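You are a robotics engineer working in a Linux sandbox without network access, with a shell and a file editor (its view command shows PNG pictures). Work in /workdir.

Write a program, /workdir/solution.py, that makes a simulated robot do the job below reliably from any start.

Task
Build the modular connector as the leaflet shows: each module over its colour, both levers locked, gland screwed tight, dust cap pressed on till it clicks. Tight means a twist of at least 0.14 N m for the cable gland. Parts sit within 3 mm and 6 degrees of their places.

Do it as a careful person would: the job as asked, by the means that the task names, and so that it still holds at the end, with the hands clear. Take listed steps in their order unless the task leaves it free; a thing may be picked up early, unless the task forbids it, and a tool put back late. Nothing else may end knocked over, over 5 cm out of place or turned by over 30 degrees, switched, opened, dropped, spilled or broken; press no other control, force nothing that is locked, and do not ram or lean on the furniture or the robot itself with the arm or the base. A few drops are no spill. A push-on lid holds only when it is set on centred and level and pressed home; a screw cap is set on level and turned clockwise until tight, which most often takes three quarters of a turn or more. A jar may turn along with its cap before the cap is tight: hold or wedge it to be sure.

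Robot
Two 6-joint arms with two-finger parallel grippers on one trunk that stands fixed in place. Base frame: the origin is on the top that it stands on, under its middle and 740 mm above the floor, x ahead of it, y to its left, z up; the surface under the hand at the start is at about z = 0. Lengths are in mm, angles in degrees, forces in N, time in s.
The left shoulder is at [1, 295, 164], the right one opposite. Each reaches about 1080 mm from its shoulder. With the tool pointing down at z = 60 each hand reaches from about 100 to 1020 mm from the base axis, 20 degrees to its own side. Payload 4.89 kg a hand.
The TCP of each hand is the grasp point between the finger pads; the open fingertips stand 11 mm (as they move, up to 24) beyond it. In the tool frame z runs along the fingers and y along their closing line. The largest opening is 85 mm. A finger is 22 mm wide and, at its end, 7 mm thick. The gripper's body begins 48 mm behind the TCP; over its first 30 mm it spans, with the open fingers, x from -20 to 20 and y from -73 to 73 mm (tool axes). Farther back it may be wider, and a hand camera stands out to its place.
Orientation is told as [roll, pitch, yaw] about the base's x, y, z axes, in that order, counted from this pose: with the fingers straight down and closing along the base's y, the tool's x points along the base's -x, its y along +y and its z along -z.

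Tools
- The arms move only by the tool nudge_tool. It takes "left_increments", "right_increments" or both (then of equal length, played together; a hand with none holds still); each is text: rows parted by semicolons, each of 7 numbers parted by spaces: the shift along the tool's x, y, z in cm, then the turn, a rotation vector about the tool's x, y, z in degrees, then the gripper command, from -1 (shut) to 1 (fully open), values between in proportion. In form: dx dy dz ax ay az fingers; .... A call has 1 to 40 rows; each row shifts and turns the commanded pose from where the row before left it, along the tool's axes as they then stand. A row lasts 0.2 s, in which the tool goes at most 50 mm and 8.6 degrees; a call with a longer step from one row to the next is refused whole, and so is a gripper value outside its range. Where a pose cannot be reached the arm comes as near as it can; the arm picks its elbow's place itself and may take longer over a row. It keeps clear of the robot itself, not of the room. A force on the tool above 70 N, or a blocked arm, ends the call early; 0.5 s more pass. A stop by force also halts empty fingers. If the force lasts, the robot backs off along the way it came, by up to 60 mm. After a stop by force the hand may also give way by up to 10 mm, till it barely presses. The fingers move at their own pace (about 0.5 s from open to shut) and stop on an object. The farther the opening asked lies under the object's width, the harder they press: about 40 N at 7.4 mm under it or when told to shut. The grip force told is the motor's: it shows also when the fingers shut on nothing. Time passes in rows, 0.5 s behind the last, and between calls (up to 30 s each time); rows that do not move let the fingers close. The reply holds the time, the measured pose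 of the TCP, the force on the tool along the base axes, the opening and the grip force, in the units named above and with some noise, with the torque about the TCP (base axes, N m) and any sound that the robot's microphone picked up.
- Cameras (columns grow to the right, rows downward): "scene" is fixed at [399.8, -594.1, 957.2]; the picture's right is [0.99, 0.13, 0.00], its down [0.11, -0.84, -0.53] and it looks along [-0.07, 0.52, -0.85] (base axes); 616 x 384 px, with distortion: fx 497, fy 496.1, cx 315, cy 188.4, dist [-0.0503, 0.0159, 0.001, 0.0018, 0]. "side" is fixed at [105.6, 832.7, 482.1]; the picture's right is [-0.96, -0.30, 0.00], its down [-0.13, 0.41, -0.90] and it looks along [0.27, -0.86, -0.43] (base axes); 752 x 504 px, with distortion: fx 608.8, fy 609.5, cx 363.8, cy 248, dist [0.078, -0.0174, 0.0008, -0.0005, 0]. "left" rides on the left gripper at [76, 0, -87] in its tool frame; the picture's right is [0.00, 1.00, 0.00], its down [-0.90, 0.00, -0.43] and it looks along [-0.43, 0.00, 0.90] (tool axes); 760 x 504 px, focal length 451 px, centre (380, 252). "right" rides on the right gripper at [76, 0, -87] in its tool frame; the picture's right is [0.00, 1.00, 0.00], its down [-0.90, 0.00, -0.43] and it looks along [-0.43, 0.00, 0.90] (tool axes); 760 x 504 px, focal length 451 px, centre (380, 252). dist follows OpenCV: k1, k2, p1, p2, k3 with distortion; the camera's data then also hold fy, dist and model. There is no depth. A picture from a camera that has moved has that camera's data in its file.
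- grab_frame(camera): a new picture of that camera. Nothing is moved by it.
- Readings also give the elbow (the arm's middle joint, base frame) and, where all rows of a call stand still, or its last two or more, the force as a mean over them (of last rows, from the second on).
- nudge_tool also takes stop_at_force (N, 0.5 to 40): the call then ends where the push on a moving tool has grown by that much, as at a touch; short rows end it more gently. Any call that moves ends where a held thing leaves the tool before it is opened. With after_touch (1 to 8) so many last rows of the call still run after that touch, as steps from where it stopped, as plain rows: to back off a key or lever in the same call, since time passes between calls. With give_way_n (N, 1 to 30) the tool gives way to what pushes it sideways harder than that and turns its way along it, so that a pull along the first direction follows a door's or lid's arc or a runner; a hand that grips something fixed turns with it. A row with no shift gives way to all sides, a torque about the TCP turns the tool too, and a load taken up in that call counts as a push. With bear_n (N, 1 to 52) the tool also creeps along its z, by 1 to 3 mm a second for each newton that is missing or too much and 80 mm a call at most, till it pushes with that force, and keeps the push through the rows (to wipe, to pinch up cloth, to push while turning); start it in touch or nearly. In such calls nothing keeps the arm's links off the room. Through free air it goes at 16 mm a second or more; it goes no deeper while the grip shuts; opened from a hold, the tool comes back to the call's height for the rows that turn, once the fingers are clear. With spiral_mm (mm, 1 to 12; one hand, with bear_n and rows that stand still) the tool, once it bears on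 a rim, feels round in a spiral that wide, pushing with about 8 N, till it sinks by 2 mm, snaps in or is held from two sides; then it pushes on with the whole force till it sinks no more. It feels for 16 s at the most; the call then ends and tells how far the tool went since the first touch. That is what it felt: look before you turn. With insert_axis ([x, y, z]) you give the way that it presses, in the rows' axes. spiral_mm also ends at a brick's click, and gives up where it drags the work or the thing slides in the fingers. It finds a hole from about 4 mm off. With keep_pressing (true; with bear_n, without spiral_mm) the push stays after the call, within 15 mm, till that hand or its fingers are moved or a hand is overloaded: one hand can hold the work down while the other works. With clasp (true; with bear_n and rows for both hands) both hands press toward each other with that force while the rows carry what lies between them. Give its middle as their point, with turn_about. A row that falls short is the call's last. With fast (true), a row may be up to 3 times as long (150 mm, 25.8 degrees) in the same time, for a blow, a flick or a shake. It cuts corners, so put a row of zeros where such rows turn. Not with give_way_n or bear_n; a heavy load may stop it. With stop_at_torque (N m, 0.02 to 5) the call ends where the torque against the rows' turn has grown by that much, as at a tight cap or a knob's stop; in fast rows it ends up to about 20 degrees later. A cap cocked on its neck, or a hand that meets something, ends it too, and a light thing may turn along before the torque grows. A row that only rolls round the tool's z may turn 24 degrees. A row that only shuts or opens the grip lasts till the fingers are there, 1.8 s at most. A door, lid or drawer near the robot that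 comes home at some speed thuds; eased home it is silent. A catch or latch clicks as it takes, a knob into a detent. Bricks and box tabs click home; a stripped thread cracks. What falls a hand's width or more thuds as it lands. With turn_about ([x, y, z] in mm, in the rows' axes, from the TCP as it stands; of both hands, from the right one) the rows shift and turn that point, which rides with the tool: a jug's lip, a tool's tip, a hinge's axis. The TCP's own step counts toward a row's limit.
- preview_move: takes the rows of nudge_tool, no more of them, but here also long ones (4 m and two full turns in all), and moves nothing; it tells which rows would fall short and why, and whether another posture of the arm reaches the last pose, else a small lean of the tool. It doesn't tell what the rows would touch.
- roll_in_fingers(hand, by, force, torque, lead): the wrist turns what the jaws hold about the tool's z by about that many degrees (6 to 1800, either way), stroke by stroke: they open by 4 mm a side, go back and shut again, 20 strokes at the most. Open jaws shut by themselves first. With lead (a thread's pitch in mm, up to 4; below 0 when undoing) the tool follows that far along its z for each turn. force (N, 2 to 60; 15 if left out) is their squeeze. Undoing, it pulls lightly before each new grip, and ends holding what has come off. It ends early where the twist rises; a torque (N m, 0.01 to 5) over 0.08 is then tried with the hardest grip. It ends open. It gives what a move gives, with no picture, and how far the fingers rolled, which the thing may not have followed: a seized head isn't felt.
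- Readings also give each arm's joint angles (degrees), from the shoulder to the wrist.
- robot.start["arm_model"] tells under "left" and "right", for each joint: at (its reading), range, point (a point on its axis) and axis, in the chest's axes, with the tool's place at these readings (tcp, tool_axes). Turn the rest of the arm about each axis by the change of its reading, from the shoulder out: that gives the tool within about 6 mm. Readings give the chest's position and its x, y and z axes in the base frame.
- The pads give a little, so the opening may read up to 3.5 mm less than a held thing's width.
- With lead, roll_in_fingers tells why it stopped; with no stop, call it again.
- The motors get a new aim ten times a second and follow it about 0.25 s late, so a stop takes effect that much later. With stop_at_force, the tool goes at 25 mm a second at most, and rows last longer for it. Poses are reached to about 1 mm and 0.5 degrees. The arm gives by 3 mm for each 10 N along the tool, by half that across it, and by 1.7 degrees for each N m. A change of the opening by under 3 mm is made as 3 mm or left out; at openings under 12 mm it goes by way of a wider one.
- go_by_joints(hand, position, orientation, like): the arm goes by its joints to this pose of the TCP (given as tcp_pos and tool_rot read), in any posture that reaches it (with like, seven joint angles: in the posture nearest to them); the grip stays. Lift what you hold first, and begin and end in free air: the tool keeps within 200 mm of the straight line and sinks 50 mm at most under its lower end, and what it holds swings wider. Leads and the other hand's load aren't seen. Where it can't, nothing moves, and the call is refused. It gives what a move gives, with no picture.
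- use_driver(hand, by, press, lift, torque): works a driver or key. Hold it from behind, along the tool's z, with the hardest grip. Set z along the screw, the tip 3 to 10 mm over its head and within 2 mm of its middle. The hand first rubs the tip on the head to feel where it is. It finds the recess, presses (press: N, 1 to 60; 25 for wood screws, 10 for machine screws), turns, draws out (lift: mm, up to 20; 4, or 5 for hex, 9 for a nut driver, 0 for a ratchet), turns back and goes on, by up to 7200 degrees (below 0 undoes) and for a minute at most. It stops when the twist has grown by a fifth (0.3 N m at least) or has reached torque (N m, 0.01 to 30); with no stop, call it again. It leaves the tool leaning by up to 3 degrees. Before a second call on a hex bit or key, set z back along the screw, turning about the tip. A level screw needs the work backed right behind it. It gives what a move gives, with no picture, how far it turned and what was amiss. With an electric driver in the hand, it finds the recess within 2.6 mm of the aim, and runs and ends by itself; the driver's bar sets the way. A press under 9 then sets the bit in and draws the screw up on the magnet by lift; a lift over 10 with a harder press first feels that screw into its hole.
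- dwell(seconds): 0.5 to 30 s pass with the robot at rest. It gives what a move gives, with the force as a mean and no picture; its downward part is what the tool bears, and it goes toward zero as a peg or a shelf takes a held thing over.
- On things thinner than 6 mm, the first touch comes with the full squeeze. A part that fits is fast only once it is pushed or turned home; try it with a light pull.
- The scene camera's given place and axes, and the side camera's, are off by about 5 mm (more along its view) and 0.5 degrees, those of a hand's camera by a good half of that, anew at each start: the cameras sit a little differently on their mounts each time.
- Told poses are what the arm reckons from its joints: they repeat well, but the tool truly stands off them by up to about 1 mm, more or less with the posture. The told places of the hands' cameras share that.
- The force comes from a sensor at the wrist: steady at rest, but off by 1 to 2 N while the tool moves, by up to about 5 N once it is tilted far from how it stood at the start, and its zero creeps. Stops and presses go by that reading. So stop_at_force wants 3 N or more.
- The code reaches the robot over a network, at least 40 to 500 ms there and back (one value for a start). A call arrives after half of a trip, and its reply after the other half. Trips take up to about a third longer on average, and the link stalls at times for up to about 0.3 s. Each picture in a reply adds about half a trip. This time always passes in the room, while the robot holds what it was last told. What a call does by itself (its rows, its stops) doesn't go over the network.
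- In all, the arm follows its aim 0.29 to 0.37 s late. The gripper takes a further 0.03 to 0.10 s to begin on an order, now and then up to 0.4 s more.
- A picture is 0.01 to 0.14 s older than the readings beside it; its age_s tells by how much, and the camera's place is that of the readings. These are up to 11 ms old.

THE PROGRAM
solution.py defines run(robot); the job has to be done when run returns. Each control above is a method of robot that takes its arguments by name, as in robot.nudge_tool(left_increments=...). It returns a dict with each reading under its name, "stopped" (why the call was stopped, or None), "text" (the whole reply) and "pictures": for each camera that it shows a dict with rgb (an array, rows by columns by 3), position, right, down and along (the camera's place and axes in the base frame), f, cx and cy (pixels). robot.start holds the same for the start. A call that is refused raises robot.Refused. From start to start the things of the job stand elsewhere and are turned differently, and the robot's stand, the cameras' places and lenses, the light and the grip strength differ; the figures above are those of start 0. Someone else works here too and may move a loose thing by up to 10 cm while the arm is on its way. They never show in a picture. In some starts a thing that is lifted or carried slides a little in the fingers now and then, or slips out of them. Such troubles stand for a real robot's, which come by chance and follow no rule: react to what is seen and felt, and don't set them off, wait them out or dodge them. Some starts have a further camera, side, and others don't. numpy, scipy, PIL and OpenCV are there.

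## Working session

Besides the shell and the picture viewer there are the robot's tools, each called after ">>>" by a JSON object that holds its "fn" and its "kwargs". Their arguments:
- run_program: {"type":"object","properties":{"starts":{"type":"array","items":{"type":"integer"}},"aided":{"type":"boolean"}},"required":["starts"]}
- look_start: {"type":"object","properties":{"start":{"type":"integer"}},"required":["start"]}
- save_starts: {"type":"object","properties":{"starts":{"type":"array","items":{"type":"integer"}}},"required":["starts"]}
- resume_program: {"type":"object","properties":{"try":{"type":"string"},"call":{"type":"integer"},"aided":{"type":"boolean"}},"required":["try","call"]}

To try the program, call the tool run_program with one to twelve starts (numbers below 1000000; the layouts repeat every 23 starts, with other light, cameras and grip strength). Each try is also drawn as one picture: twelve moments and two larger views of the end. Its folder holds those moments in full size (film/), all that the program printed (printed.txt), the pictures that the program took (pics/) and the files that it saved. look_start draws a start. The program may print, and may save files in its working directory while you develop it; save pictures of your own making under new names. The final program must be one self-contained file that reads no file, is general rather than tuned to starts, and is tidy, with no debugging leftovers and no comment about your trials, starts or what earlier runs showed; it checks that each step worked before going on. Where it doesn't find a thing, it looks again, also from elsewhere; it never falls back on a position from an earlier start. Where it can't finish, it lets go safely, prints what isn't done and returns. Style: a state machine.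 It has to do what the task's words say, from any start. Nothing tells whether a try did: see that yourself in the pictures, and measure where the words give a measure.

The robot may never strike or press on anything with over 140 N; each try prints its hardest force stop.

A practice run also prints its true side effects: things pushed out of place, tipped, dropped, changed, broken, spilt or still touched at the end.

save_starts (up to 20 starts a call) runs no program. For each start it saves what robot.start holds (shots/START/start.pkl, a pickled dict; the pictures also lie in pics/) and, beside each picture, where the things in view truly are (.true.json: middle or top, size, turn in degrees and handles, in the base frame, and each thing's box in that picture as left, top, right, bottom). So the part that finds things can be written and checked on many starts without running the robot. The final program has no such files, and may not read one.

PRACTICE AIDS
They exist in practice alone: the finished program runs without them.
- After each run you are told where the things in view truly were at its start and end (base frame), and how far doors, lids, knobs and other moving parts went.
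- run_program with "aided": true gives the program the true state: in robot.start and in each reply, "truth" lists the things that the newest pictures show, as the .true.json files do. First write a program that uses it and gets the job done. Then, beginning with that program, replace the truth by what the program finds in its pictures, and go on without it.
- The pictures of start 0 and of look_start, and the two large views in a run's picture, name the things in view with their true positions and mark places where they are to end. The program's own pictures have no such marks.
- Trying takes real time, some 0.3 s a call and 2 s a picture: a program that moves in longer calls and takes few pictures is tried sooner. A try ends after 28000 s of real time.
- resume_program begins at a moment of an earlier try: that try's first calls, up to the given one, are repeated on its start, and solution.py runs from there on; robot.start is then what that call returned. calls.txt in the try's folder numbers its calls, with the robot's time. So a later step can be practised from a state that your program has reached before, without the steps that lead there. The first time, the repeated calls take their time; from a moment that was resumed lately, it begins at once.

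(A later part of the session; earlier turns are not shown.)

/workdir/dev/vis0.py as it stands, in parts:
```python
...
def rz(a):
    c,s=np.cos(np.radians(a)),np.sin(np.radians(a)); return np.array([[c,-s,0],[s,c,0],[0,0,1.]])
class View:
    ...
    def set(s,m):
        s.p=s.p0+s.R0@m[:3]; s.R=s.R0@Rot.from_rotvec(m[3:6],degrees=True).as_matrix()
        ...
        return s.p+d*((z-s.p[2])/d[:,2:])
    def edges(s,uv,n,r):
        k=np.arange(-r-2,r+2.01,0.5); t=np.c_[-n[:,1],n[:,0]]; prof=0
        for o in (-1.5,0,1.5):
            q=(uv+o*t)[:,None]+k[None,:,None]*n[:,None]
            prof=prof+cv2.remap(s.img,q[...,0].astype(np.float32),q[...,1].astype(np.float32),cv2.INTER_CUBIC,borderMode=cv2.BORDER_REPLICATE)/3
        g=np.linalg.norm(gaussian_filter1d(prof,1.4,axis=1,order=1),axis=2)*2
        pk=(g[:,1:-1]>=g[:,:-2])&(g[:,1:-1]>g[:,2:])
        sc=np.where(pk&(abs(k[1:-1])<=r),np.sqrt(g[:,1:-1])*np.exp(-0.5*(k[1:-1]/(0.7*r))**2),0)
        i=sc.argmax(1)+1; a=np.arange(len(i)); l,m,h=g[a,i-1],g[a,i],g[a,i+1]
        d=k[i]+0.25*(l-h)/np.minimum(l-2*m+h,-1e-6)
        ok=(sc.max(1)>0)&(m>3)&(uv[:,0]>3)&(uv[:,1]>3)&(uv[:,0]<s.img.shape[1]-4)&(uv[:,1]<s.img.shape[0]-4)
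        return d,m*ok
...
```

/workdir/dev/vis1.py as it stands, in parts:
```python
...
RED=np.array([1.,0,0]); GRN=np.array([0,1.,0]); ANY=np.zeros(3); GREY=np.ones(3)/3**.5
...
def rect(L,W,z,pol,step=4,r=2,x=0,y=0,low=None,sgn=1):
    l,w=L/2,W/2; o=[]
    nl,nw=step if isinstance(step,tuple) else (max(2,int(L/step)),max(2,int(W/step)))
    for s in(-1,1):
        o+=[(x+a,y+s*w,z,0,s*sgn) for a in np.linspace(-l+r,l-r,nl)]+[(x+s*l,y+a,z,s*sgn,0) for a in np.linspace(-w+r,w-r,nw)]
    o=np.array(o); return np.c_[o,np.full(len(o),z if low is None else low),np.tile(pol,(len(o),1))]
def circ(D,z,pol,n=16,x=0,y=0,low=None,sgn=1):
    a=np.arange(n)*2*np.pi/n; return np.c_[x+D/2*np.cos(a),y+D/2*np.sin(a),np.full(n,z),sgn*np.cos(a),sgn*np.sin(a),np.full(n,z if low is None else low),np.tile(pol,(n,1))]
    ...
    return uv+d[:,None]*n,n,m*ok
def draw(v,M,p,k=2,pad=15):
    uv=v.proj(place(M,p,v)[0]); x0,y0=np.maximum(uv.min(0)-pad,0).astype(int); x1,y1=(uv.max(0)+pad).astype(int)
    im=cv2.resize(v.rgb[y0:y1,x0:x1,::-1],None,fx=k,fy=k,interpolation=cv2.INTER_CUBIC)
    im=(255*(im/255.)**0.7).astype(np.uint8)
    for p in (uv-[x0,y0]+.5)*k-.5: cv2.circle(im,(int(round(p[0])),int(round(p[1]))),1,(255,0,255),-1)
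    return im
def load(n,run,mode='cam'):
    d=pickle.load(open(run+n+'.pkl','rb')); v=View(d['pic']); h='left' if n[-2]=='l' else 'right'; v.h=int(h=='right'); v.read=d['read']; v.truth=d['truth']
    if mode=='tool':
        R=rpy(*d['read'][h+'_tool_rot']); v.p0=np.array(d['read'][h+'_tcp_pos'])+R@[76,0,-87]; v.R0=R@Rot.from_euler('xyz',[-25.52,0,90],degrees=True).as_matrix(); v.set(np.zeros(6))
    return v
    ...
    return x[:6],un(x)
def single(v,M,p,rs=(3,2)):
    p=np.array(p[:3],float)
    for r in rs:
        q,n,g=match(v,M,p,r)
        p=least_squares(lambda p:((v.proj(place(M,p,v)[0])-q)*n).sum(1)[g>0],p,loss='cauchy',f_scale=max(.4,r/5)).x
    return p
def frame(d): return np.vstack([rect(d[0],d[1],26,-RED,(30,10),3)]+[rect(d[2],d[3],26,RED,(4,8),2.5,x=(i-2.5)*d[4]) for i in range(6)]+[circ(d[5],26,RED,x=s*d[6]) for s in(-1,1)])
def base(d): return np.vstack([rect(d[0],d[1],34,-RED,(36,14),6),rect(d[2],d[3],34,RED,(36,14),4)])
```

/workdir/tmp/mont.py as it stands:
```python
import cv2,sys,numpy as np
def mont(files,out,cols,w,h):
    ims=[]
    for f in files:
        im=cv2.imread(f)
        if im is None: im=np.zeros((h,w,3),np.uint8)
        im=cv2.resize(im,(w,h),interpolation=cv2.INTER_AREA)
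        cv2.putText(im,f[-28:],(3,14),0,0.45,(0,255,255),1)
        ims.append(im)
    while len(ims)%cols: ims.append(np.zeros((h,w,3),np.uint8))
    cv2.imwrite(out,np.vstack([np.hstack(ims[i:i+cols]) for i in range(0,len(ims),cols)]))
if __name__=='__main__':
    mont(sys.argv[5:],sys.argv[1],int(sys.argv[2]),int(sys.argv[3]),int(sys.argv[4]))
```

>>> {"fn": "run_program", "kwargs": {"starts": [0], "aided": true}}

```text
start 0: the program ran to its end; ended at 43 s after 230 calls; force stops 0; side effects: none; picture: runs/009_start0/film.png
truly, at the start (base frame, mm): base housing middle [238.0, -80.0, 17.0], turned -64.0 degrees; module frame middle [275.0, 238.0, 13.0], turned -96.0 degrees; guide pin middle [375.0, -60.0, 29.0], turned -90.0 degrees; guide bush middle [375.0, -100.0, 25.0], turned -90.0 degrees; power module middle [381.0, -190.0, 18.0], turned -110.0 degrees; pin module middle [240.0, -255.0, 18.0], turned -104.0 degrees; air module middle [242.0, -341.0, 18.0], turned -83.0 degrees; signal module middle [177.0, -339.0, 18.0], turned -58.0 degrees; control module middle [306.0, -308.0, 18.0], turned -86.0 degrees; earth module middle [355.0, -244.0, 18.0], turned -89.0 degrees; profile gasket middle [304.0, 118.0, 11.0], turned -10.0 degrees; connector hood middle [421.0, 249.0, 29.0], turned -68.0 degrees; cable gland middle [258.0, 354.0, 23.0], turned -65.0 degrees; dust cap middle [336.0, 26.0, 7.0], turned -87.0 degrees; leaflet middle [641.0, -18.0, 133.0], turned -103.0 degrees; parts carton middle [695.0, -420.0, 75.0], turned -92.0 degrees
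truly, at the end (base frame, mm): base housing middle [238.0, -80.0, 17.0], turned -64.0 degrees; module frame middle [275.0, 238.0, 13.0], turned -96.0 degrees; guide pin middle [375.0, -60.0, 29.0], turned -90.0 degrees; guide bush middle [375.0, -100.0, 25.0], turned -90.0 degrees; power module middle [381.0, -190.0, 18.0], turned -110.0 degrees; pin module middle [240.0, -255.0, 18.0], turned -104.0 degrees; air module middle [242.0, -341.0, 18.0], turned -83.0 degrees; signal module middle [177.0, -339.0, 18.0], turned -58.0 degrees; control module middle [306.0, -308.0, 18.0], turned -86.0 degrees; earth module middle [355.0, -244.0, 18.0], turned -89.0 degrees; profile gasket middle [304.0, 118.0, 11.0], turned -10.0 degrees; connector hood middle [421.0, 249.0, 29.0], turned -68.0 degrees; cable gland middle [258.0, 354.0, 23.0], turned -65.0 degrees; dust cap middle [336.0, 26.0, 7.0], turned -87.0 degrees; gasket rest middle [304.0, 118.0, 4.0], turned -10.0 degrees; left locking lever middle [200.0, -3.0, 16.0], turned to -0.0 degrees (shut 0.0, open 52.0)
truly, parts that move: left locking lever turns from 0 (shut) to 52 (open) degrees: -0 at the start, -0 to -0 on the way, -0 at the end
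```

```bash
cd /workdir && cut -c1-200 runs/009_start0/log.txt; python3 tmp/mont.py tmp/a.png 2 560 360 runs/009_start0/s40.png runs/009_start0/film/07*
```

```text
25 [ 384. -122.  520.] [24.9, -4.1, 0.0, 67.6, 63.3, 89.9, -0.1] [28.9, -427.1, 587.9]
(177, -339) ..ooooooo
(176, -362) ooooooooo
(200, -400) ..ooooo.o
(160, -290) ....oooo.
(150, -200) ......o..
(250, -70) .........
(150, 0) .........
(480, -320) .........
40 [ 227. -106.  620.] [39.9, -6.9, 0.0, 52.2, 45.7, 90.3, -0.3] [15.9, -446.9, 586.0]
(177, -339) ..ooooooo
(176, -362) ooooooooo
(200, -400) ..ooooo.o
(160, -290) ......oo.
(150, -200) .........
(250, -70) .........
(150, 0) .........
(480, -320) .........
55 [123. -98. 680.] [54.9, -0.9, 0.0, 32.7, 31.9, 90.1, -0.2] [49.9, -421.8, 589.1]
(177, -339) ..booooob
(176, -362) ooooooooo
(200, -400) ..ooooo.o
(160, -290) ......oo.
(150, -200) .........
(250, -70) .........
(150, 0) .........
(480, -320) .........
45 left hand would fall short: row 2 (row 2: the arm would meet the robot's body; short by 105.0 mm and 0.0 degrees; no clear posture
150 left hand would fall short: row 2 (row 2: the arm would meet the robot's body; short by 80.0 mm and 0.0 degrees; no clear posture 
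300 left hand would fall short: row 2 (row 2: the arm would meet the robot's body; short by 45.0 mm and 0.0 degrees; no clear posture 
```

View /workdir/tmp/a.png

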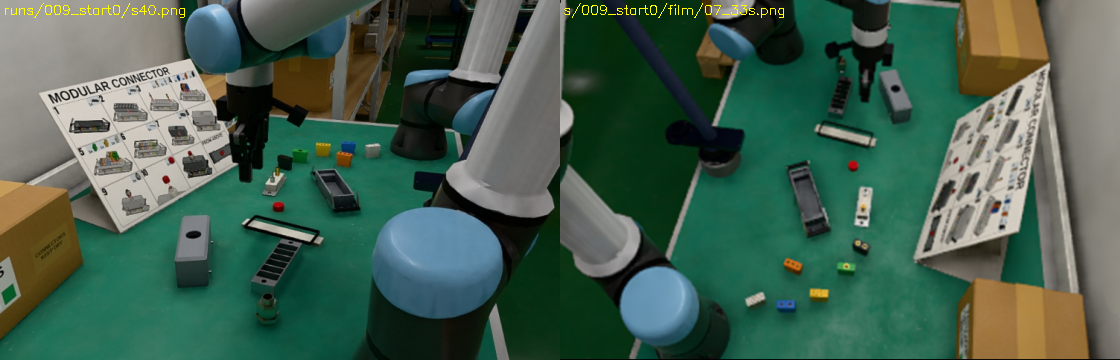

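```bash
cd /workdir && cat > dev/lib1.py <<'E'
import numpy as np, cv2, pickle
from scipy.spatial.transform import Rotation as Rot
from scipy.optimize import least_squares
from scipy.ndimage import gaussian_filter1d
np.set_printoptions(precision=2,suppress=True,linewidth=170)
R0=np.diag([-1.,1.,-1.])
def log(*a): print(*a,file=open('log.txt','a'))
def rpy(r,p,y): return Rot.from_euler('xyz',[r,p,y],degrees=True).as_matrix()@R0
def down(y): return rpy(0,0,y)
def tip(w): return np.interp(w,[0,11,17,30,43,64,85],[23.7,23.8,24,23.2,21.7,17.6,10.4])
UP=np.array([0,0,1.])
class X:
    def __init__(s,robot):
        s.r=robot; s.last={}; s.truth={}; s.upd(robot.start); s.calls=0
        s.L=Hand(s,'left'); s.R=Hand(s,'right')
    def upd(s,r):
        s.last={**s.last,**r}
        for t in (r.get('truth') or []): s.truth[t['name']]=t
        return r
    def pose(s,n): t=s.truth[n]; return np.array([*t['centre'][:2],t['yaw']])
class Hand:
    def __init__(s,x,n):
        s.x=x; s.n=n; s.p,s.R=s.pose(); s.g=1. if x.last[n+'_grip_force']<5 else -1.
        s.m=np.array([-0.65,-1.9,2.,0.27,-0.25,0.19] if n=='left' else [-1.33,0.14,1.39,-0.13,0.16,-0.15])
    def pose(s): return np.array(s.x.last[s.n+'_tcp_pos'],float),rpy(*s.x.last[s.n+'_tool_rot'])
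    def sync(s): s.p,s.R=s.pose()
    def rows(s,way,step=45,ang=8):
        p,R=s.p,s.R; out=[]
        for w in way:
            q,Q=np.array(w[0],float),w[1]
            if len(w)>2: s.g=float(np.clip((w[2]-42.7)/42.5,-1,1))
            rv=Rot.from_matrix(R.T@Q).as_rotvec()
            n=max(1,int(np.ceil(max(np.linalg.norm(q-p)/step,np.degrees(np.linalg.norm(rv))/ang))))
            d=(q-p)/n; dR=Rot.from_rotvec(rv/n).as_matrix()
            for i in range(n): out.append([*(R.T@d/10),*np.degrees(rv/n),s.g]); R=R@dR
            p,R=q,Q
        s.p,s.R=p,R
        return out
    def send(s,rows,**k):
        for i in range(0,len(rows),40):
            r=s.x.upd(s.x.r.nudge_tool(**{s.n+'_increments':';'.join(' '.join(f'{v:.4f}' for v in x) for x in rows[i:i+40])},**k))
            extra={a:b for a,b in r.items() if not(a.startswith(('left_','right_','chest')) or 'joints allow' in a or a in('text','clock','truth','pictures','stopped'))}
            if extra: log('   EXTRA',extra)
            if r['stopped'] or any('reach' in a for a in extra) or 'bear_n' in k:
                if r['stopped']: log('   STOP',r['stopped'][:110])
                s.sync(); break
        return r
    def go(s,*way,step=45,ang=8,**k): return s.send(s.rows(way,step,ang),**k)
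    def exact(s,p,R):
        p=np.array(p,float); w=Rot.from_euler('z',1.5,degrees=True).as_matrix()
        for i in range(4):
            s.go((p+3*UP,w@R),(p,R)); q,Q=s.pose(); s.sync()
            e=np.linalg.norm((q-p)[:2]); a=np.degrees(Rot.from_matrix(Q@R.T).magnitude())
            if e<.22 and a<.2: break
        log('   exact',i,q-p,round(a,2))
    def grip(s,w): return s.go((s.p,s.R,w),(s.p,s.R))
    def by(s,d,**k): return s.go((s.p+d,s.R),**k)
    def show(s,tag=''):
        r=s.x.last; h=s.n
        log(tag,r['clock'],r[h+'_tcp_pos'],r[h+'_tool_rot'],'F',r[h+'_ft_force'],'T',r[h+'_wrist_torque'],'w',r[h+'_gripper_width'],r[h+'_grip_force'])
    def look(s,name=None):
        r=s.x.upd(s.x.r.grab_frame(camera=s.n)); v=View(r['pictures'][s.n]); p,R=s.pose()
        v.p0=p+R@[76,0,-87]; v.R0=R@Rot.from_euler('xyz',[-25.52,0,90],degrees=True).as_matrix(); v.set(s.m)
        if name:
            pickle.dump({'pic':r['pictures'][s.n],'truth':r.get('truth'),'read':{k:v for k,v in s.x.last.items() if k not in('pictures','truth')}},open(name+f'_{s.n[0]}0.pkl','wb'))
            cv2.imwrite(name+'.png',v.rgb[...,::-1])
        return v
def at(p,x,y,z): return np.array([p[0],p[1],0])+rz(p[2])@[x,y,0]+z*UP
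def lift(M,z): M=M.copy(); M[:,2]+=z; M[:,5]+=z; return M
E
python3 - <<'E'
import re
a=open('dev/vis0.py').read(); b=open('dev/vis1.py').read()
s=a[a.index('def rz'):a.index('    def edges')]+b[b.index('RED='):b.index('def draw')]+b[b.index('def single'):]
s+='''
FRAME=frame([129.87,38.8,16.14,35.68,17.4,8.34,59.31]); BASE=base([140.7,49.95,132.3,41.7])
GASKET=np.vstack([rect(141.2,50.1,12.9,GRN,(30,10),5,low=8.2),rect(133.7,42.5,12.9,GRN,(30,10),3,low=8.2,sgn=-1)])
HOOD=np.vstack([rect(141.3,50.25,53.5,-RED,(30,10),6),rect(134.7,41.15,57.7,ANY,(30,10),4),circ(25.5,57.7,RED,24)])
MODULE=rect(16.3,38.2,35,ANY,(8,18),2)
HOLDER=np.vstack([rect(70.1,26.1,22.3,-RED,(20,8),4),circ(5.5,43,RED,16,x=20)])
'''
open('dev/vis2.py','w').write(s)
E
cat > dev/e7.py <<'E'
def find(H,M,p,z,yaw,name=None):
    R=down(yaw); H.go((np.array([p[0],p[1],max(z,H.p[2])])+R@[-10,0,0],R),(np.array([p[0],p[1],z])+R@[-10,0,0],R))
    q=single(H.look(name),M,p,(6,4,2,2)); log('found',name,q,p); return q
def run(robot):
    x=X(robot); L,R=x.L,x.R
    L.go((L.p+[0,0,60],L.R),((400,250,380),down(0)))
    R.go((R.p+[0,0,100],R.R),((450,-400,400),down(0)))
    b=x.pose('base housing'); f=x.pose('module frame')
    L.go(((300,100,250),down(b[2]+180)))
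    b=find(L,BASE,b,110,b[2]+180,'base')
    L.by([0,0,50])
    f=find(L,FRAME,f,95,f[2]+180,'frame')
    G=down(f[2]+180); zg=26-10+tip(41)
    L.go((at(f,0,0,zg+20),G,56)); L.exact(at(f,0,0,zg+15),G); L.by([0,0,-15]); L.grip(0); L.show('gripped'); L.look('frame_held0')
    L.by([0,0,70]); L.show('lifted')
    G=down(b[2]+180); L.go((at(b,0,0,zg+70),G)); L.exact(at(b,0,0,zg+40),G); L.look('frame_held1'); L.show('above')
    L.by([0,0,-30],step=3,stop_at_force=5); L.show('touch')
    L.send([[0,0,0,0,0,0,L.g]]*6,bear_n=15); L.show('bear'); zf=L.p[2]-zg
    L.grip(56); L.by([0,0,60]); L.show('away')
    L.look('frame_in'); log(x.truth['module frame'],x.truth['base housing'])
    zf=x.truth['module frame']['foot_top_z'][0]
    L.go(((400,300,300),down(0)))
    H=R
    for n,s,xh in (('guide pin',-1,-20),('guide bush',1,20)):
        G=down(b[2])
        H.go(((330,-100,200),G))
        f=find(H,lift(FRAME,zf),b,120,b[2],'fr_'+n[-3:])
        h=find(H,HOLDER,(375,-80,-90),110,-90,'holder')
        G=down(-90); zg=23.5+tip(11)
        H.go((at(h,xh,0,zg+40),G,28)); H.exact(at(h,xh,0,zg+30),G); H.by([0,0,-30]); H.grip(0); H.show('gripped')
        H.by([0,0,70],step=15); H.show('lifted'); H.look(n[-3:]+'_held0')
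        G=down(f[2]); zs=zg-22+26+zf
        H.go((at(f,s*59.3,0,zs+45),G)); H.exact(at(f,s*59.3,0,zs+21),G); H.look(n[-3:]+'_held1')
        H.by([0,0,-25],step=3,stop_at_force=5); H.show(f'touch {zs:.1f}')
        H.send([[0,0,0,0,0,0,H.g]]*6,bear_n=15); H.show('bear')
        H.grip(26); H.by([0,0,60]); H.grip(85); H.look(n[-3:]+'_in'); log(x.truth[n])
    for i,n in enumerate(('power','pin')):
        m=x.pose(n+' module')
        f=find(H,lift(FRAME,zf),b,130,b[2],'fr_'+n)
        m=find(H,MODULE,m,90,m[2],'mod_'+n)
        G=down(m[2]); zg=35-11+tip(38)
        H.go((at(m,4,0,zg+30),G,52)); H.exact(at(m,4,0,zg+20),G); H.by([0,0,-20]); H.grip(0); H.show('gripped'); H.look(n+'_held0')
        H.by([0,0,90],step=20); G=down(f[2]); zs=zg-20+26+zf; xs=(i-2.5)*17.4+4
        H.go((at(f,xs,0,zs+55),G)); H.exact(at(f,xs,0,zs+25),G); H.look(n+'_held1')
        H.by([0,0,-30],step=3,stop_at_force=5); H.show(f'touch {zs:.1f}')
        H.send([[0,0,0,0,0,0,H.g]]*6,bear_n=15); H.show('bear')
        H.grip(50); H.by([0,0,60]); H.grip(85); H.look(n+'_in'); log(x.truth[n+' module'])
E
cat dev/lib1.py dev/vis2.py dev/e7.py > solution.py
```

```text
(no output)
```

>>> {"fn": "run_program", "kwargs": {"starts": [0], "aided": true}}

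```text
start 0: the program ran to its end; ended at 172 s after 128 calls; force stops 0; side effects: none; picture: runs/010_start0/film.png
truly, at the start (base frame, mm): base housing middle [238.0, -80.0, 17.0], turned -64.0 degrees; module frame middle [275.0, 238.0, 13.0], turned -96.0 degrees; guide pin middle [375.0, -60.0, 29.0], turned -90.0 degrees; guide bush middle [375.0, -100.0, 25.0], turned -90.0 degrees; power module middle [381.0, -190.0, 18.0], turned -110.0 degrees; pin module middle [240.0, -255.0, 18.0], turned -104.0 degrees; air module middle [242.0, -341.0, 18.0], turned -83.0 degrees; signal module middle [177.0, -339.0, 18.0], turned -58.0 degrees; control module middle [306.0, -308.0, 18.0], turned -86.0 degrees; earth module middle [355.0, -244.0, 18.0], turned -89.0 degrees; profile gasket middle [304.0, 118.0, 11.0], turned -10.0 degrees; connector hood middle [421.0, 249.0, 29.0], turned -68.0 degrees; cable gland middle [258.0, 354.0, 23.0], turned -65.0 degrees; dust cap middle [336.0, 26.0, 7.0], turned -87.0 degrees; leaflet middle [641.0, -18.0, 133.0], turned -103.0 degrees; parts carton middle [695.0, -420.0, 75.0], turned -92.0 degrees
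truly, at the end (base frame, mm): base housing middle [237.0, -80.0, 17.0], turned -63.0 degrees; module frame middle [237.0, -81.0, 37.0], turned -63.0 degrees; guide pin middle [211.0, -28.0, 55.0], turned -63.0 degrees; guide bush middle [264.0, -133.0, 51.0], turned -63.0 degrees; power module middle [218.0, -41.0, 47.0], turned -63.0 degrees; pin module middle [226.0, -57.0, 47.0], turned -63.0 degrees; air module middle [242.0, -341.0, 18.0], turned -83.0 degrees; signal module middle [177.0, -339.0, 18.0], turned -58.0 degrees; control module middle [306.0, -308.0, 18.0], turned -86.0 degrees; earth module middle [355.0, -244.0, 18.0], turned -89.0 degrees; profile gasket middle [304.0, 118.0, 11.0], turned -10.0 degrees; connector hood middle [421.0, 249.0, 29.0], turned -68.0 degrees; cable gland middle [258.0, 354.0, 23.0], turned -65.0 degrees; dust cap middle [336.0, 26.0, 7.0], turned -87.0 degrees; left locking lever middle [199.0, -4.0, 16.0], turned to -0.0 degrees (shut 0.0, open 52.0); right locking lever middle [276.0, -156.0, 16.0], turned to -0.0 degrees (shut 0.0, open 52.0)
truly, parts that move: left locking lever turns from 0 (shut) to 52 (open) degrees: -0 at the start, -0 to -0 on the way, -0 at the end; right locking lever turns from 0 (shut) to 52 (open) degrees: -0 at the start, -0 to -0 on the way, -0 at the end
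```

```bash
cd /workdir; cut -c1-260 runs/010_start0/log.txt
```

```text
found base [237.74 -80.13 -63.68] [238. -80. -64.]
found frame [274.98 237.8  -95.93] [275. 238. -96.]
   exact 3 [ 0.52  0.3  -0.13] 0.23
gripped 25.2 [275.4, 237.9, 38.3] [0.2, -0.1, 84.1] F [-0.2, 0.2, 0.1] T [-0.05, -0.01, 0.0] w 40.6 39.3
lifted 26.6 [275.2, 238.3, 107.9] [0.2, -0.1, 84.2] F [0.5, 0.5, -1.6] T [-0.06, 0.08, 0.01] w 40.6 39.6
   exact 3 [-0.94  0.03  0.17] 0.22
above 34.0 [236.8, -80.1, 78.1] [-0.2, 0.1, 116.3] F [-0.1, 0.0, -1.2] T [0.02, -0.03, 0.02] w 40.6 39.3
   EXTRA {'stopped in row 8 (left hand)': "the force on the tool changed by as much as was asked; the commanded pose now lies on the row's line, as far along as the tool got"}
   STOP stopped in row 8 (left hand): the force on the tool changed by as much as was asked; the commanded pose now li
touch 36.3 [237.2, -80.5, 62.4] [-0.1, 0.1, 116.3] F [0.3, 0.8, -0.1] T [-0.16, 0.02, 0.01] w 40.6 39.4
bear 38.4 [237.4, -80.3, 62.3] [0.0, 0.3, 116.4] F [-0.9, 0.3, 11.7] T [-0.09, 0.22, 0.16] w 40.6 40.0
away 41.4 [237.4, -80.3, 116.6] [-0.1, -0.2, 116.4] F [0.3, -0.1, -0.1] T [0.0, 0.04, -0.02] w 55.7 0.0
{'name': 'module frame', 'centre': [238.0, -80.0, 37.0], 'size': [132.0, 41.0, 26.0], 'yaw': -64.0, 'tilt': 0, 'foot_top_z': [24.0, 50.0]} {'name': 'base housing', 'centre': [238.0, -80.0, 17.0], 'size': [168.0, 50.0, 34.0], 'yaw': -64.0, 'tilt': 0, 'foot_top_
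found fr_pin [237.71 -81.33 -63.27] [237.74 -80.13 -63.68]
found holder [374.93 -80.52 -89.79] (375, -80, -90)
   exact 0 [-0.16 -0.08 -0.1 ] 0.1
gripped 57.3 [375.3, -60.4, 47.1] [-0.1, 0.0, -89.9] F [-0.3, 0.1, 0.4] T [-0.01, -0.04, 0.03] w 10.9 39.8
lifted 59.1 [375.4, -60.4, 116.8] [-0.1, 0.0, -89.9] F [-0.3, -0.3, -0.4] T [0.03, -0.06, 0.01] w 10.9 39.6
   exact 3 [-0.34  0.26 -0.1 ] 0.42
   EXTRA {'stopped in row 9 (right hand)': "the force on the tool changed by as much as was asked; the commanded pose now lies on the row's line, as far along as the tool got"}
   STOP stopped in row 9 (right hand): the force on the tool changed by as much as was asked; the commanded pose now l
touch 75.3 68.6 [210.9, -28.1, 73.8] [-0.1, -0.3, -63.0] F [0.0, 0.0, 0.2] T [0.01, -0.03, 0.03] w 10.9 39.1
bear 70.6 [211.0, -28.0, 73.8] [-0.1, -0.3, -63.0] F [-2.5, -3.4, 14.3] T [-0.06, 0.04, 0.02] w 10.9 39.9
{'name': 'guide pin', 'centre': [211.0, -27.0, 55.0], 'size': [11.0, 11.0, 45.0], 'yaw': -63.0, 'tilt': 0, 'foot_top_z': [33.0, 78.0]}
found fr_ush [237.42 -81.13 -63.07] [237.74 -80.13 -63.68]
found holder [374.66 -80.95 -89.79] (375, -80, -90)
   exact 3 [-0.23  0.55  0.2 ] 0.42
gripped 89.2 [374.9, -101.0, 47.0] [0.1, 0.4, -89.9] F [-0.2, 0.8, 0.8] T [-0.09, 0.03, 0.03] w 10.9 40.4
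lifted 91.0 [374.7, -101.1, 116.9] [0.1, 0.3, -89.9] F [0.4, 0.1, -0.3] T [-0.02, 0.05, 0.0] w 10.9 39.4
   exact 3 [ 0.22 -0.1   0.3 ] 0.31
   EXTRA {'stopped in row 9 (right hand)': "the force on the tool changed by as much as was asked; the commanded pose now lies on the row's line, as far along as the tool got"}
   STOP stopped in row 9 (right hand): the force on the tool changed by as much as was asked; the commanded pose now l
touch 75.3 100.6 [264.7, -133.9, 73.9] [0.0, -0.2, -63.0] F [-0.1, 0.0, 0.9] T [0.05, -0.08, 0.03] w 10.9 39.6
bear 102.6 [264.8, -133.9, 73.9] [-0.1, -0.1, -63.0] F [-3.5, -2.9, 15.3] T [0.07, 0.04, 0.05] w 10.9 39.8
{'name': 'guide bush', 'centre': [265.0, -133.0, 51.0], 'size': [11.0, 11.0, 37.0], 'yaw': -63.0, 'tilt': 0, 'foot_top_z': [33.0, 70.0]}
found fr_power [237.8  -81.11 -62.89] [237.74 -80.13 -63.68]
found mod_power [ 380.37 -190.58 -109.46] [ 381. -190. -110.]
   exact 3 [-0.34  0.25  0.02] 0.37
gripped 121.2 [378.2, -194.5, 46.4] [0.2, -0.3, -109.4] F [0.0, 0.4, 0.5] T [-0.07, -0.03, 0.02] w 38.1 39.9
   exact 3 [-0.19 -0.15 -0.08] 0.34
   EXTRA {'stopped in row 10 (right hand)': "the force on the tool changed by as much as was asked; the commanded pose now lies on the row's line, as far along as the tool got"}
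   STOP stopped in row 10 (right hand): the force on the tool changed by as much as was asked; the commanded pose now 
touch 76.3 133.0 [219.9, -45.7, 76.0] [0.2, 0.2, -62.7] F [-0.3, -0.2, 1.0] T [-0.01, -0.06, 0.03] w 38.1 39.3
bear 135.0 [220.1, -45.5, 75.8] [0.4, 0.1, -62.7] F [-3.4, -2.7, 14.4] T [-0.05, -0.16, 0.0] w 38.1 39.6
{'name': 'power module', 'centre': [218.0, -41.0, 47.0], 'size': [16.0, 38.0, 35.0], 'yaw': -63.0, 'tilt': 0, 'foot_top_z': [30.0, 65.0]}
found fr_pin [237.57 -80.93 -62.79] [237.74 -80.13 -63.68]
found mod_pin [ 239.6  -255.13 -103.61] [ 240. -255. -104.]
   exact 3 [-0.56 -0.28 -0.48] 0.44
gripped 153.3 [237.9, -259.1, 46.1] [0.3, -0.1, -103.2] F [0.3, -0.2, 0.5] T [0.01, 0.0, 0.03] w 38.1 38.8
   exact 3 [-0.57 -0.32 -0.08] 0.32
   EXTRA {'stopped in row 10 (right hand)': "the force on the tool changed by as much as was asked; the commanded pose now lies on the row's line, as far along as the tool got"}
   STOP stopped in row 10 (right hand): the force on the tool changed by as much as was asked; the commanded pose now 
touch 76.3 165.6 [227.1, -61.4, 76.1] [0.0, -0.3, -62.9] F [0.2, 0.0, 0.8] T [0.06, -0.02, 0.04] w 38.1 39.3
bear 167.6 [227.3, -61.3, 76.0] [0.2, -0.1, -62.9] F [-2.3, -4.1, 14.4] T [0.15, 0.07, 0.06] w 38.1 40.5
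{'name': 'pin module', 'centre': [226.0, -57.0, 47.0], 'size': [16.0, 38.0, 35.0], 'yaw': -63.0, 'tilt': 0, 'foot_top_z': [30.0, 65.0]}
```

```bash
cd /workdir && cat > dev/e8.py <<'E'
def run(robot):
    x=X(robot); H=x.R; R=down(-60); rec=[]
    H.go(((300,-100,200),R),((250,-80,100),R)); c=np.array([250,-80,100.])
    def note(t): rec.append((t,H.p.copy(),H.R.copy(),*H.pose(),x.last['right_joint angles']))
    for style in 'abc':
        for i in range(14):
            p=c+[0.2*i,0,0]; Q=down(-60+0.08*i)
            if style=='a': H.go((p+3*UP,down(-58.5)),(p,Q))
            if style=='b': H.go((p+[6,6,6],rpy(2,2,-57)),(p,Q))
            if style=='c': H.go((p+[-4,0,0],down(-62)),(p,Q),(p,Q),(p,Q),(p,Q))
            note(style)
    pickle.dump(rec,open('rec.pkl','wb'))
E
cat dev/lib1.py dev/vis2.py dev/e8.py > solution.py; cat > tmp/rec.py <<'E'
import pickle,numpy as np,sys
sys.path.insert(0,'dev'); from lib0 import *
np.set_printoptions(precision=2,suppress=True)
E=lambda R:Rot.from_matrix(R@R0).as_euler('xyz',degrees=True)
for t,p,R,q,Q,j in pickle.load(open(sys.argv[1]+'/rec.pkl','rb')): print(t,p[0].round(1),E(R)[2].round(2),*q,*E(Q).round(1),j[0],j[1],j[3],j[4],j[5],j[6])
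E
```

```text
(no output)
```

>>> {"fn": "run_program", "kwargs": {"starts": [0], "aided": true}}

```text
start 0: the program ran to its end; ended at 63 s after 43 calls; force stops 0; side effects: none; picture: runs/011_start0/film.png
truly, at the start (base frame, mm): base housing middle [238.0, -80.0, 17.0], turned -64.0 degrees; module frame middle [275.0, 238.0, 13.0], turned -96.0 degrees; guide pin middle [375.0, -60.0, 29.0], turned -90.0 degrees; guide bush middle [375.0, -100.0, 25.0], turned -90.0 degrees; power module middle [381.0, -190.0, 18.0], turned -110.0 degrees; pin module middle [240.0, -255.0, 18.0], turned -104.0 degrees; air module middle [242.0, -341.0, 18.0], turned -83.0 degrees; signal module middle [177.0, -339.0, 18.0], turned -58.0 degrees; control module middle [306.0, -308.0, 18.0], turned -86.0 degrees; earth module middle [355.0, -244.0, 18.0], turned -89.0 degrees; profile gasket middle [304.0, 118.0, 11.0], turned -10.0 degrees; connector hood middle [421.0, 249.0, 29.0], turned -68.0 degrees; cable gland middle [258.0, 354.0, 23.0], turned -65.0 degrees; dust cap middle [336.0, 26.0, 7.0], turned -87.0 degrees; leaflet middle [641.0, -18.0, 133.0], turned -103.0 degrees; parts carton middle [695.0, -420.0, 75.0], turned -92.0 degrees
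truly, at the end (base frame, mm): base housing middle [238.0, -80.0, 17.0], turned -64.0 degrees; module frame middle [275.0, 238.0, 13.0], turned -96.0 degrees; guide pin middle [375.0, -60.0, 29.0], turned -90.0 degrees; guide bush middle [375.0, -100.0, 25.0], turned -90.0 degrees; power module middle [381.0, -190.0, 18.0], turned -110.0 degrees; pin module middle [240.0, -255.0, 18.0], turned -104.0 degrees; air module middle [242.0, -341.0, 18.0], turned -83.0 degrees; signal module middle [177.0, -339.0, 18.0], turned -58.0 degrees; control module middle [306.0, -308.0, 18.0], turned -86.0 degrees; earth module middle [355.0, -244.0, 18.0], turned -89.0 degrees; profile gasket middle [304.0, 118.0, 11.0], turned -10.0 degrees; connector hood middle [421.0, 249.0, 29.0], turned -68.0 degrees; cable gland middle [258.0, 354.0, 23.0], turned -65.0 degrees; dust cap middle [336.0, 26.0, 7.0], turned -87.0 degrees; right locking lever middle [276.0, -156.0, 16.0], turned to -0.0 degrees (shut 0.0, open 52.0); left locking lever middle [200.0, -3.0, 16.0], turned to -0.0 degrees (shut 0.0, open 52.0)
truly, parts that move: right locking lever turns from 0 (shut) to 52 (open) degrees: -0 at the start, -0 to -0 on the way, -0 at the end; left locking lever turns from 0 (shut) to 52 (open) degrees: -0 at the start, -0 to -0 on the way, -0 at the end
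```

```bash
cd /workdir && python3 tmp/rec.py runs/011_start0
```

```text
a 250.0 -60.0 249.6 -80.4 100.1 0.1 -0.1 -60.2 40.8 -5.5 134.2 128.7 90.1 101.0
a 250.2 -59.92 250.5 -80.3 100.9 0.1 -0.1 -59.8 40.7 -5.5 134.1 128.6 90.1 100.5
a 250.4 -59.84 250.6 -80.3 100.5 0.1 -0.1 -59.6 40.7 -5.5 134.1 128.7 90.1 100.3
a 250.6 -59.76 250.2 -80.2 100.1 0.1 -0.1 -59.9 40.7 -5.5 134.2 128.7 90.1 100.6
a 250.8 -59.68 250.3 -80.2 100.3 0.1 -0.1 -59.4 40.7 -5.5 134.1 128.7 90.1 100.1
a 251.0 -59.6 251.1 -80.2 100.1 0.1 -0.1 -59.6 40.6 -5.4 134.1 128.7 90.1 100.2
a 251.2 -59.52 251.1 -80.2 100.6 0.1 -0.1 -59.6 40.6 -5.5 134.1 128.7 90.1 100.3
a 251.4 -59.44 251.1 -80.2 100.1 0.1 -0.1 -59.4 40.6 -5.4 134.1 128.8 90.1 100.0
a 251.6 -59.36 251.8 -79.9 100.2 0.1 -0.1 -59.5 40.5 -5.3 134.1 128.9 90.1 100.0
a 251.8 -59.28 251.8 -79.9 100.7 0.2 -0.1 -59.0 40.5 -5.4 134.0 128.8 90.1 99.5
a 252.0 -59.2 251.9 -79.9 100.5 0.1 -0.1 -59.0 40.5 -5.4 134.0 128.8 90.1 99.5
a 252.2 -59.12 251.9 -79.9 100.2 0.1 -0.1 -58.9 40.5 -5.3 134.0 128.9 90.1 99.4
a 252.4 -59.04 251.9 -79.8 100.0 0.1 -0.1 -58.9 40.5 -5.3 134.1 128.9 90.1 99.4
a 252.6 -58.96 252.8 -79.7 100.4 0.2 -0.1 -58.9 40.5 -5.3 133.9 128.8 90.1 99.4
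b 250.0 -60.0 250.5 -79.9 100.6 0.1 0.0 -59.9 40.6 -5.5 134.1 128.7 90.0 100.5
b 250.2 -59.92 250.7 -79.8 100.7 0.0 0.1 -59.7 40.6 -5.5 134.1 128.6 89.9 100.3
b 250.4 -59.84 250.8 -79.7 100.4 0.2 -0.1 -59.7 40.7 -5.5 134.1 128.9 90.1 100.4
b 250.6 -59.76 251.0 -80.4 100.5 0.2 0.1 -59.5 40.5 -5.6 134.2 128.8 89.9 100.0
b 250.8 -59.68 251.3 -80.2 100.6 0.1 0.2 -59.6 40.4 -5.6 134.2 128.7 89.8 100.0
b 251.0 -59.6 251.5 -80.5 100.8 0.3 0.1 -59.5 40.5 -5.6 134.2 128.9 90.0 100.0
b 251.2 -59.52 251.7 -80.0 100.5 0.2 0.2 -59.4 40.4 -5.5 134.2 128.9 89.9 99.8
b 251.4 -59.44 252.1 -79.7 100.9 0.1 0.1 -59.5 40.5 -5.4 134.0 128.7 89.9 99.9
b 251.6 -59.36 251.9 -80.0 101.2 0.1 0.1 -59.4 40.4 -5.5 134.0 128.6 89.9 99.8
b 251.8 -59.28 252.4 -80.6 100.7 0.1 0.1 -59.2 40.3 -5.4 134.1 128.7 89.9 99.5
b 252.0 -59.2 252.5 -80.1 100.9 0.2 -0.1 -59.1 40.5 -5.4 134.0 128.8 90.1 99.6
b 252.2 -59.12 252.8 -80.1 101.3 0.1 -0.1 -59.2 40.4 -5.4 133.9 128.6 90.1 99.6
b 252.4 -59.04 253.1 -79.9 100.9 0.0 0.0 -58.9 40.3 -5.3 133.9 128.5 90.0 99.2
b 252.6 -58.96 253.5 -80.4 101.2 0.0 0.0 -59.0 40.3 -5.4 133.8 128.5 90.0 99.3
c 250.0 -60.0 250.5 -79.7 101.1 -0.0 -0.1 -60.1 40.7 -5.5 133.9 128.4 90.1 100.9
c 250.2 -59.92 250.7 -79.7 101.0 0.0 -0.1 -59.9 40.7 -5.4 133.9 128.5 90.1 100.6
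c 250.4 -59.84 251.0 -79.8 100.9 0.0 -0.1 -60.0 40.7 -5.4 133.9 128.5 90.1 100.7
c 250.6 -59.76 251.0 -79.8 100.8 0.0 -0.1 -59.9 40.7 -5.4 133.9 128.5 90.1 100.5
c 250.8 -59.68 251.3 -79.8 100.6 0.0 -0.1 -59.7 40.6 -5.3 133.9 128.5 90.1 100.4
c 251.0 -59.6 251.1 -81.0 100.3 0.0 -0.1 -59.7 40.5 -5.5 134.1 128.5 90.1 100.2
c 251.2 -59.52 251.6 -80.1 101.2 0.0 -0.1 -59.7 40.6 -5.4 133.9 128.4 90.1 100.2
c 251.4 -59.44 251.4 -80.2 101.1 0.0 -0.1 -59.6 40.6 -5.4 133.9 128.4 90.1 100.2
c 251.6 -59.36 251.7 -80.2 101.0 0.0 -0.1 -59.6 40.5 -5.4 133.9 128.5 90.1 100.2
c 251.8 -59.28 251.7 -80.2 100.9 0.0 -0.1 -59.6 40.5 -5.4 133.9 128.5 90.1 100.1
c 252.0 -59.2 252.1 -80.4 100.7 0.0 -0.1 -59.4 40.5 -5.4 133.9 128.5 90.1 99.9
c 252.2 -59.12 252.4 -80.4 100.6 -0.0 -0.1 -59.2 40.5 -5.3 133.9 128.5 90.1 99.7
c 252.4 -59.04 252.0 -80.6 100.4 0.0 -0.1 -59.3 40.5 -5.3 134.0 128.6 90.1 99.7
c 252.6 -58.96 252.4 -80.5 101.1 0.0 -0.1 -59.0 40.4 -5.4 133.9 128.5 90.1 99.4
```

```bash
cd /workdir && python3 - <<'E'
s=open('dev/lib1.py').read()
i=s.index('    def exact'); j=s.index('    def grip')
s=s[:i]+'''    def exact(s,p,R,below=40,half=20):
        p=np.array(p,float); rng=np.random.default_rng(0); E=[]; cp,cR=p.copy(),R
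        P=np.array([[half,0,below],[-half,0,below]])
        for i in range(12):
            a=rng.uniform(2,3.5,2)*rng.choice([-1,1],2); w=Rot.from_rotvec([*rng.normal(size=2)*.5,rng.choice([-1,1])*rng.uniform(1,2)],degrees=True).as_matrix()
            s.go((cp+[*a,3],w@cR),(cp,cR)); q,Q=s.pose()
            E.append(np.r_[q-cp,Rot.from_matrix(Q@cR.T).as_rotvec()])
            e=np.linalg.norm(((q+P@Q.T)-(p+P@R.T))[:,:2],axis=1).max()
            if e<.25+.025*i: break
            m=np.sum(E,0)/(len(E)+.5); cp=p-m[:3]; cR=Rot.from_rotvec(-m[3:]).as_matrix()@R
        s.p,s.R=p,R
        log('   exact',i,q-p,round(e,2),np.array(E)[:,:2].T.round(1).tolist())
'''+s[j:]
s=s.replace("s.upd(robot.start); s.calls=0","s.upd(robot.start)\n        if 'left_tcp_pos' not in s.last: s.upd(robot.dwell(seconds=.5))")
s=s.replace("or 'joints allow' in a","or 'joints allow' in a or 'stopped in' in a").replace("[:110]","[:60]")
s+='''
def find(H,M,p,z,yaw,name=None):
    R=down(yaw); H.go((np.array([p[0],p[1],max(z,H.p[2])])+R@[-10,0,0],R),(np.array([p[0],p[1],z])+R@[-10,0,0],R))
    q=single(H.look(name),M,p,(6,4,2,2)); log('found',name,q,p); return q
def tr(x,*n):
    for k in n: t=x.truth[k]; log('   truth',k,t['centre'],t['yaw'],t['tilt'],t['foot_top_z'])
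'''
open('dev/lib1.py','w').write(s)
E
cat > dev/e9.py <<'E'
def run(robot):
    x=X(robot); L,R=x.L,x.R; b=np.array([237.4,-80.5,-63]); zf=24
    PR=((227,-106,620),down(40)); PL=((227,106,620),down(-40))
    M={'air':(242,-341,-83),'signal':(177,-339,-58),'control':(306,-308,-86),'earth':(355,-244,-89)}
    R.go(((350,-200,300),down(0)),((400,-200,520),down(10)),PR)
    L.go(((350,150,200),down(-60)))
    for i,n,err in ((2,'air',(0,0)),(4,'control',(1.0,0)),(5,'earth',(0,1.2))):
        H=L; m=np.array(M[n],float)
        f=find(H,lift(FRAME,zf),b,130,b[2],'fr_'+n)
        m=find(H,MODULE,m,90,m[2],'mod_'+n)
        G=down(m[2]); zg=35-11+tip(38)
        H.go((at(m,4,0,zg+30),G,52)); H.exact(at(m,4,0,zg+20),G); H.by([0,0,-20]); H.grip(0); H.show('gripped')
        H.by([0,0,90],step=20); G=down(f[2]); zs=zg-20+26+zf; xs=(i-2.5)*17.4+4
        H.go((at(f,xs,0,zs+55),G)); H.exact(at(f,xs+err[0],err[1],zs+40),G); H.look(n+'_held1')
        H.by([0,0,-45],step=3,stop_at_force=5); H.show(f'touch {zs:.1f}')
        H.grip(50); H.by([0,0,60]); H.grip(85); H.look(n+'_in'); tr(x,n+' module','base housing')
    f=find(H,lift(FRAME,zf),b,130,b[2],'fr_g')
    g=find(H,GASKET,(304,118,-10),110,-10-90,'gask')
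    G=down(g[2]); zg=5+tip(50)
    H.go((at(g,0,0,zg+30),G,64)); H.exact(at(g,0,0,zg+20),G); H.by([0,0,-20]); 
    for w in (52,49,46): H.grip(w); H.show(f'gasket grip {w}'); H.look(f'gask_{w}')
E
cat dev/lib1.py dev/vis2.py dev/e9.py > solution.py; tail -2 runs/010_start0/calls.txt
```

```text
127 172.0 s nudge_tool
128 172.2 s grab_frame
```

>>> {"fn": "resume_program", "kwargs": {"try": "010_start0", "call": 128, "aided": true}}

```text
start 0: the program ran to its end; ended at 279 s after 82 calls; force stops 0; side effects: mc gasket is still touched; picture: runs/012_start0/film.png
truly, at the start (base frame, mm): base housing middle [238.0, -80.0, 17.0], turned -64.0 degrees; module frame middle [275.0, 238.0, 13.0], turned -96.0 degrees; guide pin middle [375.0, -60.0, 29.0], turned -90.0 degrees; guide bush middle [375.0, -100.0, 25.0], turned -90.0 degrees; power module middle [381.0, -190.0, 18.0], turned -110.0 degrees; pin module middle [240.0, -255.0, 18.0], turned -104.0 degrees; air module middle [242.0, -341.0, 18.0], turned -83.0 degrees; signal module middle [177.0, -339.0, 18.0], turned -58.0 degrees; control module middle [306.0, -308.0, 18.0], turned -86.0 degrees; earth module middle [355.0, -244.0, 18.0], turned -89.0 degrees; profile gasket middle [304.0, 118.0, 11.0], turned -10.0 degrees; connector hood middle [421.0, 249.0, 29.0], turned -68.0 degrees; cable gland middle [258.0, 354.0, 23.0], turned -65.0 degrees; dust cap middle [336.0, 26.0, 7.0], turned -87.0 degrees; leaflet middle [641.0, -18.0, 133.0], turned -103.0 degrees; parts carton middle [695.0, -420.0, 75.0], turned -92.0 degrees
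truly, at the end (base frame, mm): base housing middle [238.0, -81.0, 17.0], turned -63.0 degrees; module frame middle [238.0, -81.0, 37.0], turned -63.0 degrees; guide pin middle [211.0, -28.0, 55.0], turned -63.0 degrees; guide bush middle [265.0, -134.0, 51.0], turned -63.0 degrees; power module middle [218.0, -42.0, 47.0], turned -63.0 degrees; pin module middle [226.0, -58.0, 47.0], turned -63.0 degrees; air module middle [234.0, -74.0, 47.0], turned -63.0 degrees; signal module middle [177.0, -339.0, 18.0], turned -58.0 degrees; control module middle [249.0, -105.0, 47.0], turned -63.0 degrees; earth module middle [258.0, -120.0, 47.0], turned -63.0 degrees; profile gasket middle [304.0, 118.0, 11.0], turned -10.0 degrees; connector hood middle [421.0, 249.0, 29.0], turned -68.0 degrees; cable gland middle [258.0, 354.0, 23.0], turned -65.0 degrees; dust cap middle [336.0, 26.0, 7.0], turned -87.0 degrees; gasket rest middle [304.0, 118.0, 4.0], turned -10.0 degrees; left locking lever middle [199.0, -5.0, 16.0], turned to -0.0 degrees (shut 0.0, open 52.0)
truly, parts that move: left locking lever turns from 0 (shut) to 52 (open) degrees: -0 at the start, -0 to -0 on the way, -0 at the end; right locking lever turns from 0 (shut) to 52 (open) degrees: -0 at the start, -0 to -0 on the way, -0 at the end
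```

```bash
cd /workdir && D=$(ls -d runs/* | tail -1); echo $D; cut -c1-200 $D/log.txt; cat $D/printed.txt | tail; python3 tmp/mont.py tmp/a.png 3 500 332 $D/earth_held1.png $D/earth_in.png $D/gask_52.png $D/gask_49.png $D/gask_46.png $D/air_held1.png
```

```text
runs/012_start0
found fr_air [236.87 -81.02 -63.29] [237.4 -80.5 -63. ]
found mod_air [ 241.4  -340.78  -83.19] [ 242. -341.  -83.]
   exact 3 [ 0.13 -0.04  0.02] 0.17 [[0.5, 0.6, 0.3, 0.5], [-0.1, 0.3, -0.4, -0.1]]
gripped 194.4 [242.0, -344.1, 46.0] [-0.3, 0.0, -83.0] F [-0.3, -0.2, 0.4] T [0.0, -0.05, 0.01] w 38.1 39.4
   exact 1 [0.05 0.12 0.32] 0.15 [[-0.5, -0.3], [0.3, 0.3]]
   STOP stopped in row 15 (left hand): the force on the tool changed
touch 76.3 204.6 [234.9, -77.0, 76.2] [-0.1, -0.1, -63.0] F [0.2, 0.9, 1.2] T [-0.11, 0.08, 0.02] w 38.1 39.8
   truth air module [234.0, -74.0, 47.0] -63.0 0 [30.0, 65.0]
   truth base housing [238.0, -81.0, 17.0] -63.0 0 [0.0, 34.0]
found fr_control [236.85 -81.35 -63.17] [237.4 -80.5 -63. ]
found mod_control [ 305.39 -308.36  -85.62] [ 306. -308.  -86.]
   exact 6 [ 0.11  0.25 -0.18] 0.25 [[-1.3, -1.1, -1.2, -1.4, -1.2, -1.3, -1.0], [-0.3, -0.5, -0.5, -0.1, 0.2, -0.1, 0.1]]
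gripped 225.1 [306.0, -312.5, 46.3] [-0.2, -0.1, -85.7] F [0.1, 0.3, 0.6] T [-0.06, -0.02, -0.01] w 38.1 39.5
   exact 1 [ 0.22 -0.2  -0.18] 0.1 [[0.3, 0.4], [0.1, -0.1]]
   STOP stopped in row 10 (left hand): the force on the tool changed
touch 76.3 233.9 [250.9, -109.2, 94.9] [-0.2, 0.3, -63.3] F [-0.1, 0.9, -0.2] T [-0.05, 0.04, 0.03] w 38.1 40.1
   truth control module [249.0, -105.0, 47.0] -63.0 0 [30.0, 65.0]
   truth base housing [238.0, -81.0, 17.0] -63.0 0 [0.0, 34.0]
found fr_earth [237.08 -81.59 -63.22] [237.4 -80.5 -63. ]
found mod_earth [ 354.2  -244.56  -88.72] [ 355. -244.  -89.]
   exact 1 [-0.39  0.06  0.52] 0.25 [[0.8, 0.1], [0.2, 0.2]]
gripped 248.5 [353.9, -248.8, 47.5] [0.3, 0.1, -88.6] F [0.3, 0.7, 0.8] T [-0.11, 0.04, 0.03] w 38.1 39.7
   exact 4 [ 0.15 -0.15  0.32] 0.13 [[-0.6, -0.7, -0.1, -0.8, -0.3], [0.2, -0.1, 0.2, 0.2, -0.1]]
   STOP stopped in row 10 (left hand): the force on the tool changed
touch 76.3 260.6 [259.4, -123.9, 95.6] [-0.1, 0.0, -63.3] F [0.0, 0.2, 0.0] T [-0.03, -0.02, 0.0] w 38.1 39.7
   truth earth module [258.0, -120.0, 47.0] -63.0 0 [30.0, 65.0]
   truth base housing [238.0, -81.0, 17.0] -63.0 0 [0.0, 34.0]
found fr_g [237.8  -81.42 -62.68] [237.4 -80.5 -63. ]
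found gask [303.1  117.17  -9.69] (304, 118, -10)
   exact 0 [-0.3   0.23 -0.13] 0.23 [[-0.3], [0.2]]
gasket grip 52 275.3 [302.8, 117.7, 25.8] [-0.1, -0.2, -9.6] F [-0.3, 0.1, 0.1] T [-0.02, -0.06, 0.01] w 51.5 0.1
gasket grip 49 276.8 [302.8, 117.7, 25.8] [-0.1, -0.2, -9.6] F [-0.2, 0.1, 0.2] T [-0.02, -0.02, 0.01] w 49.3 0.6
gasket grip 46 278.4 [302.7, 117.7, 25.8] [-0.1, -0.2, -9.6] F [-0.2, -0.1, 0.4] T [0.0, -0.05, 0.02] w 45.1 0.8
```

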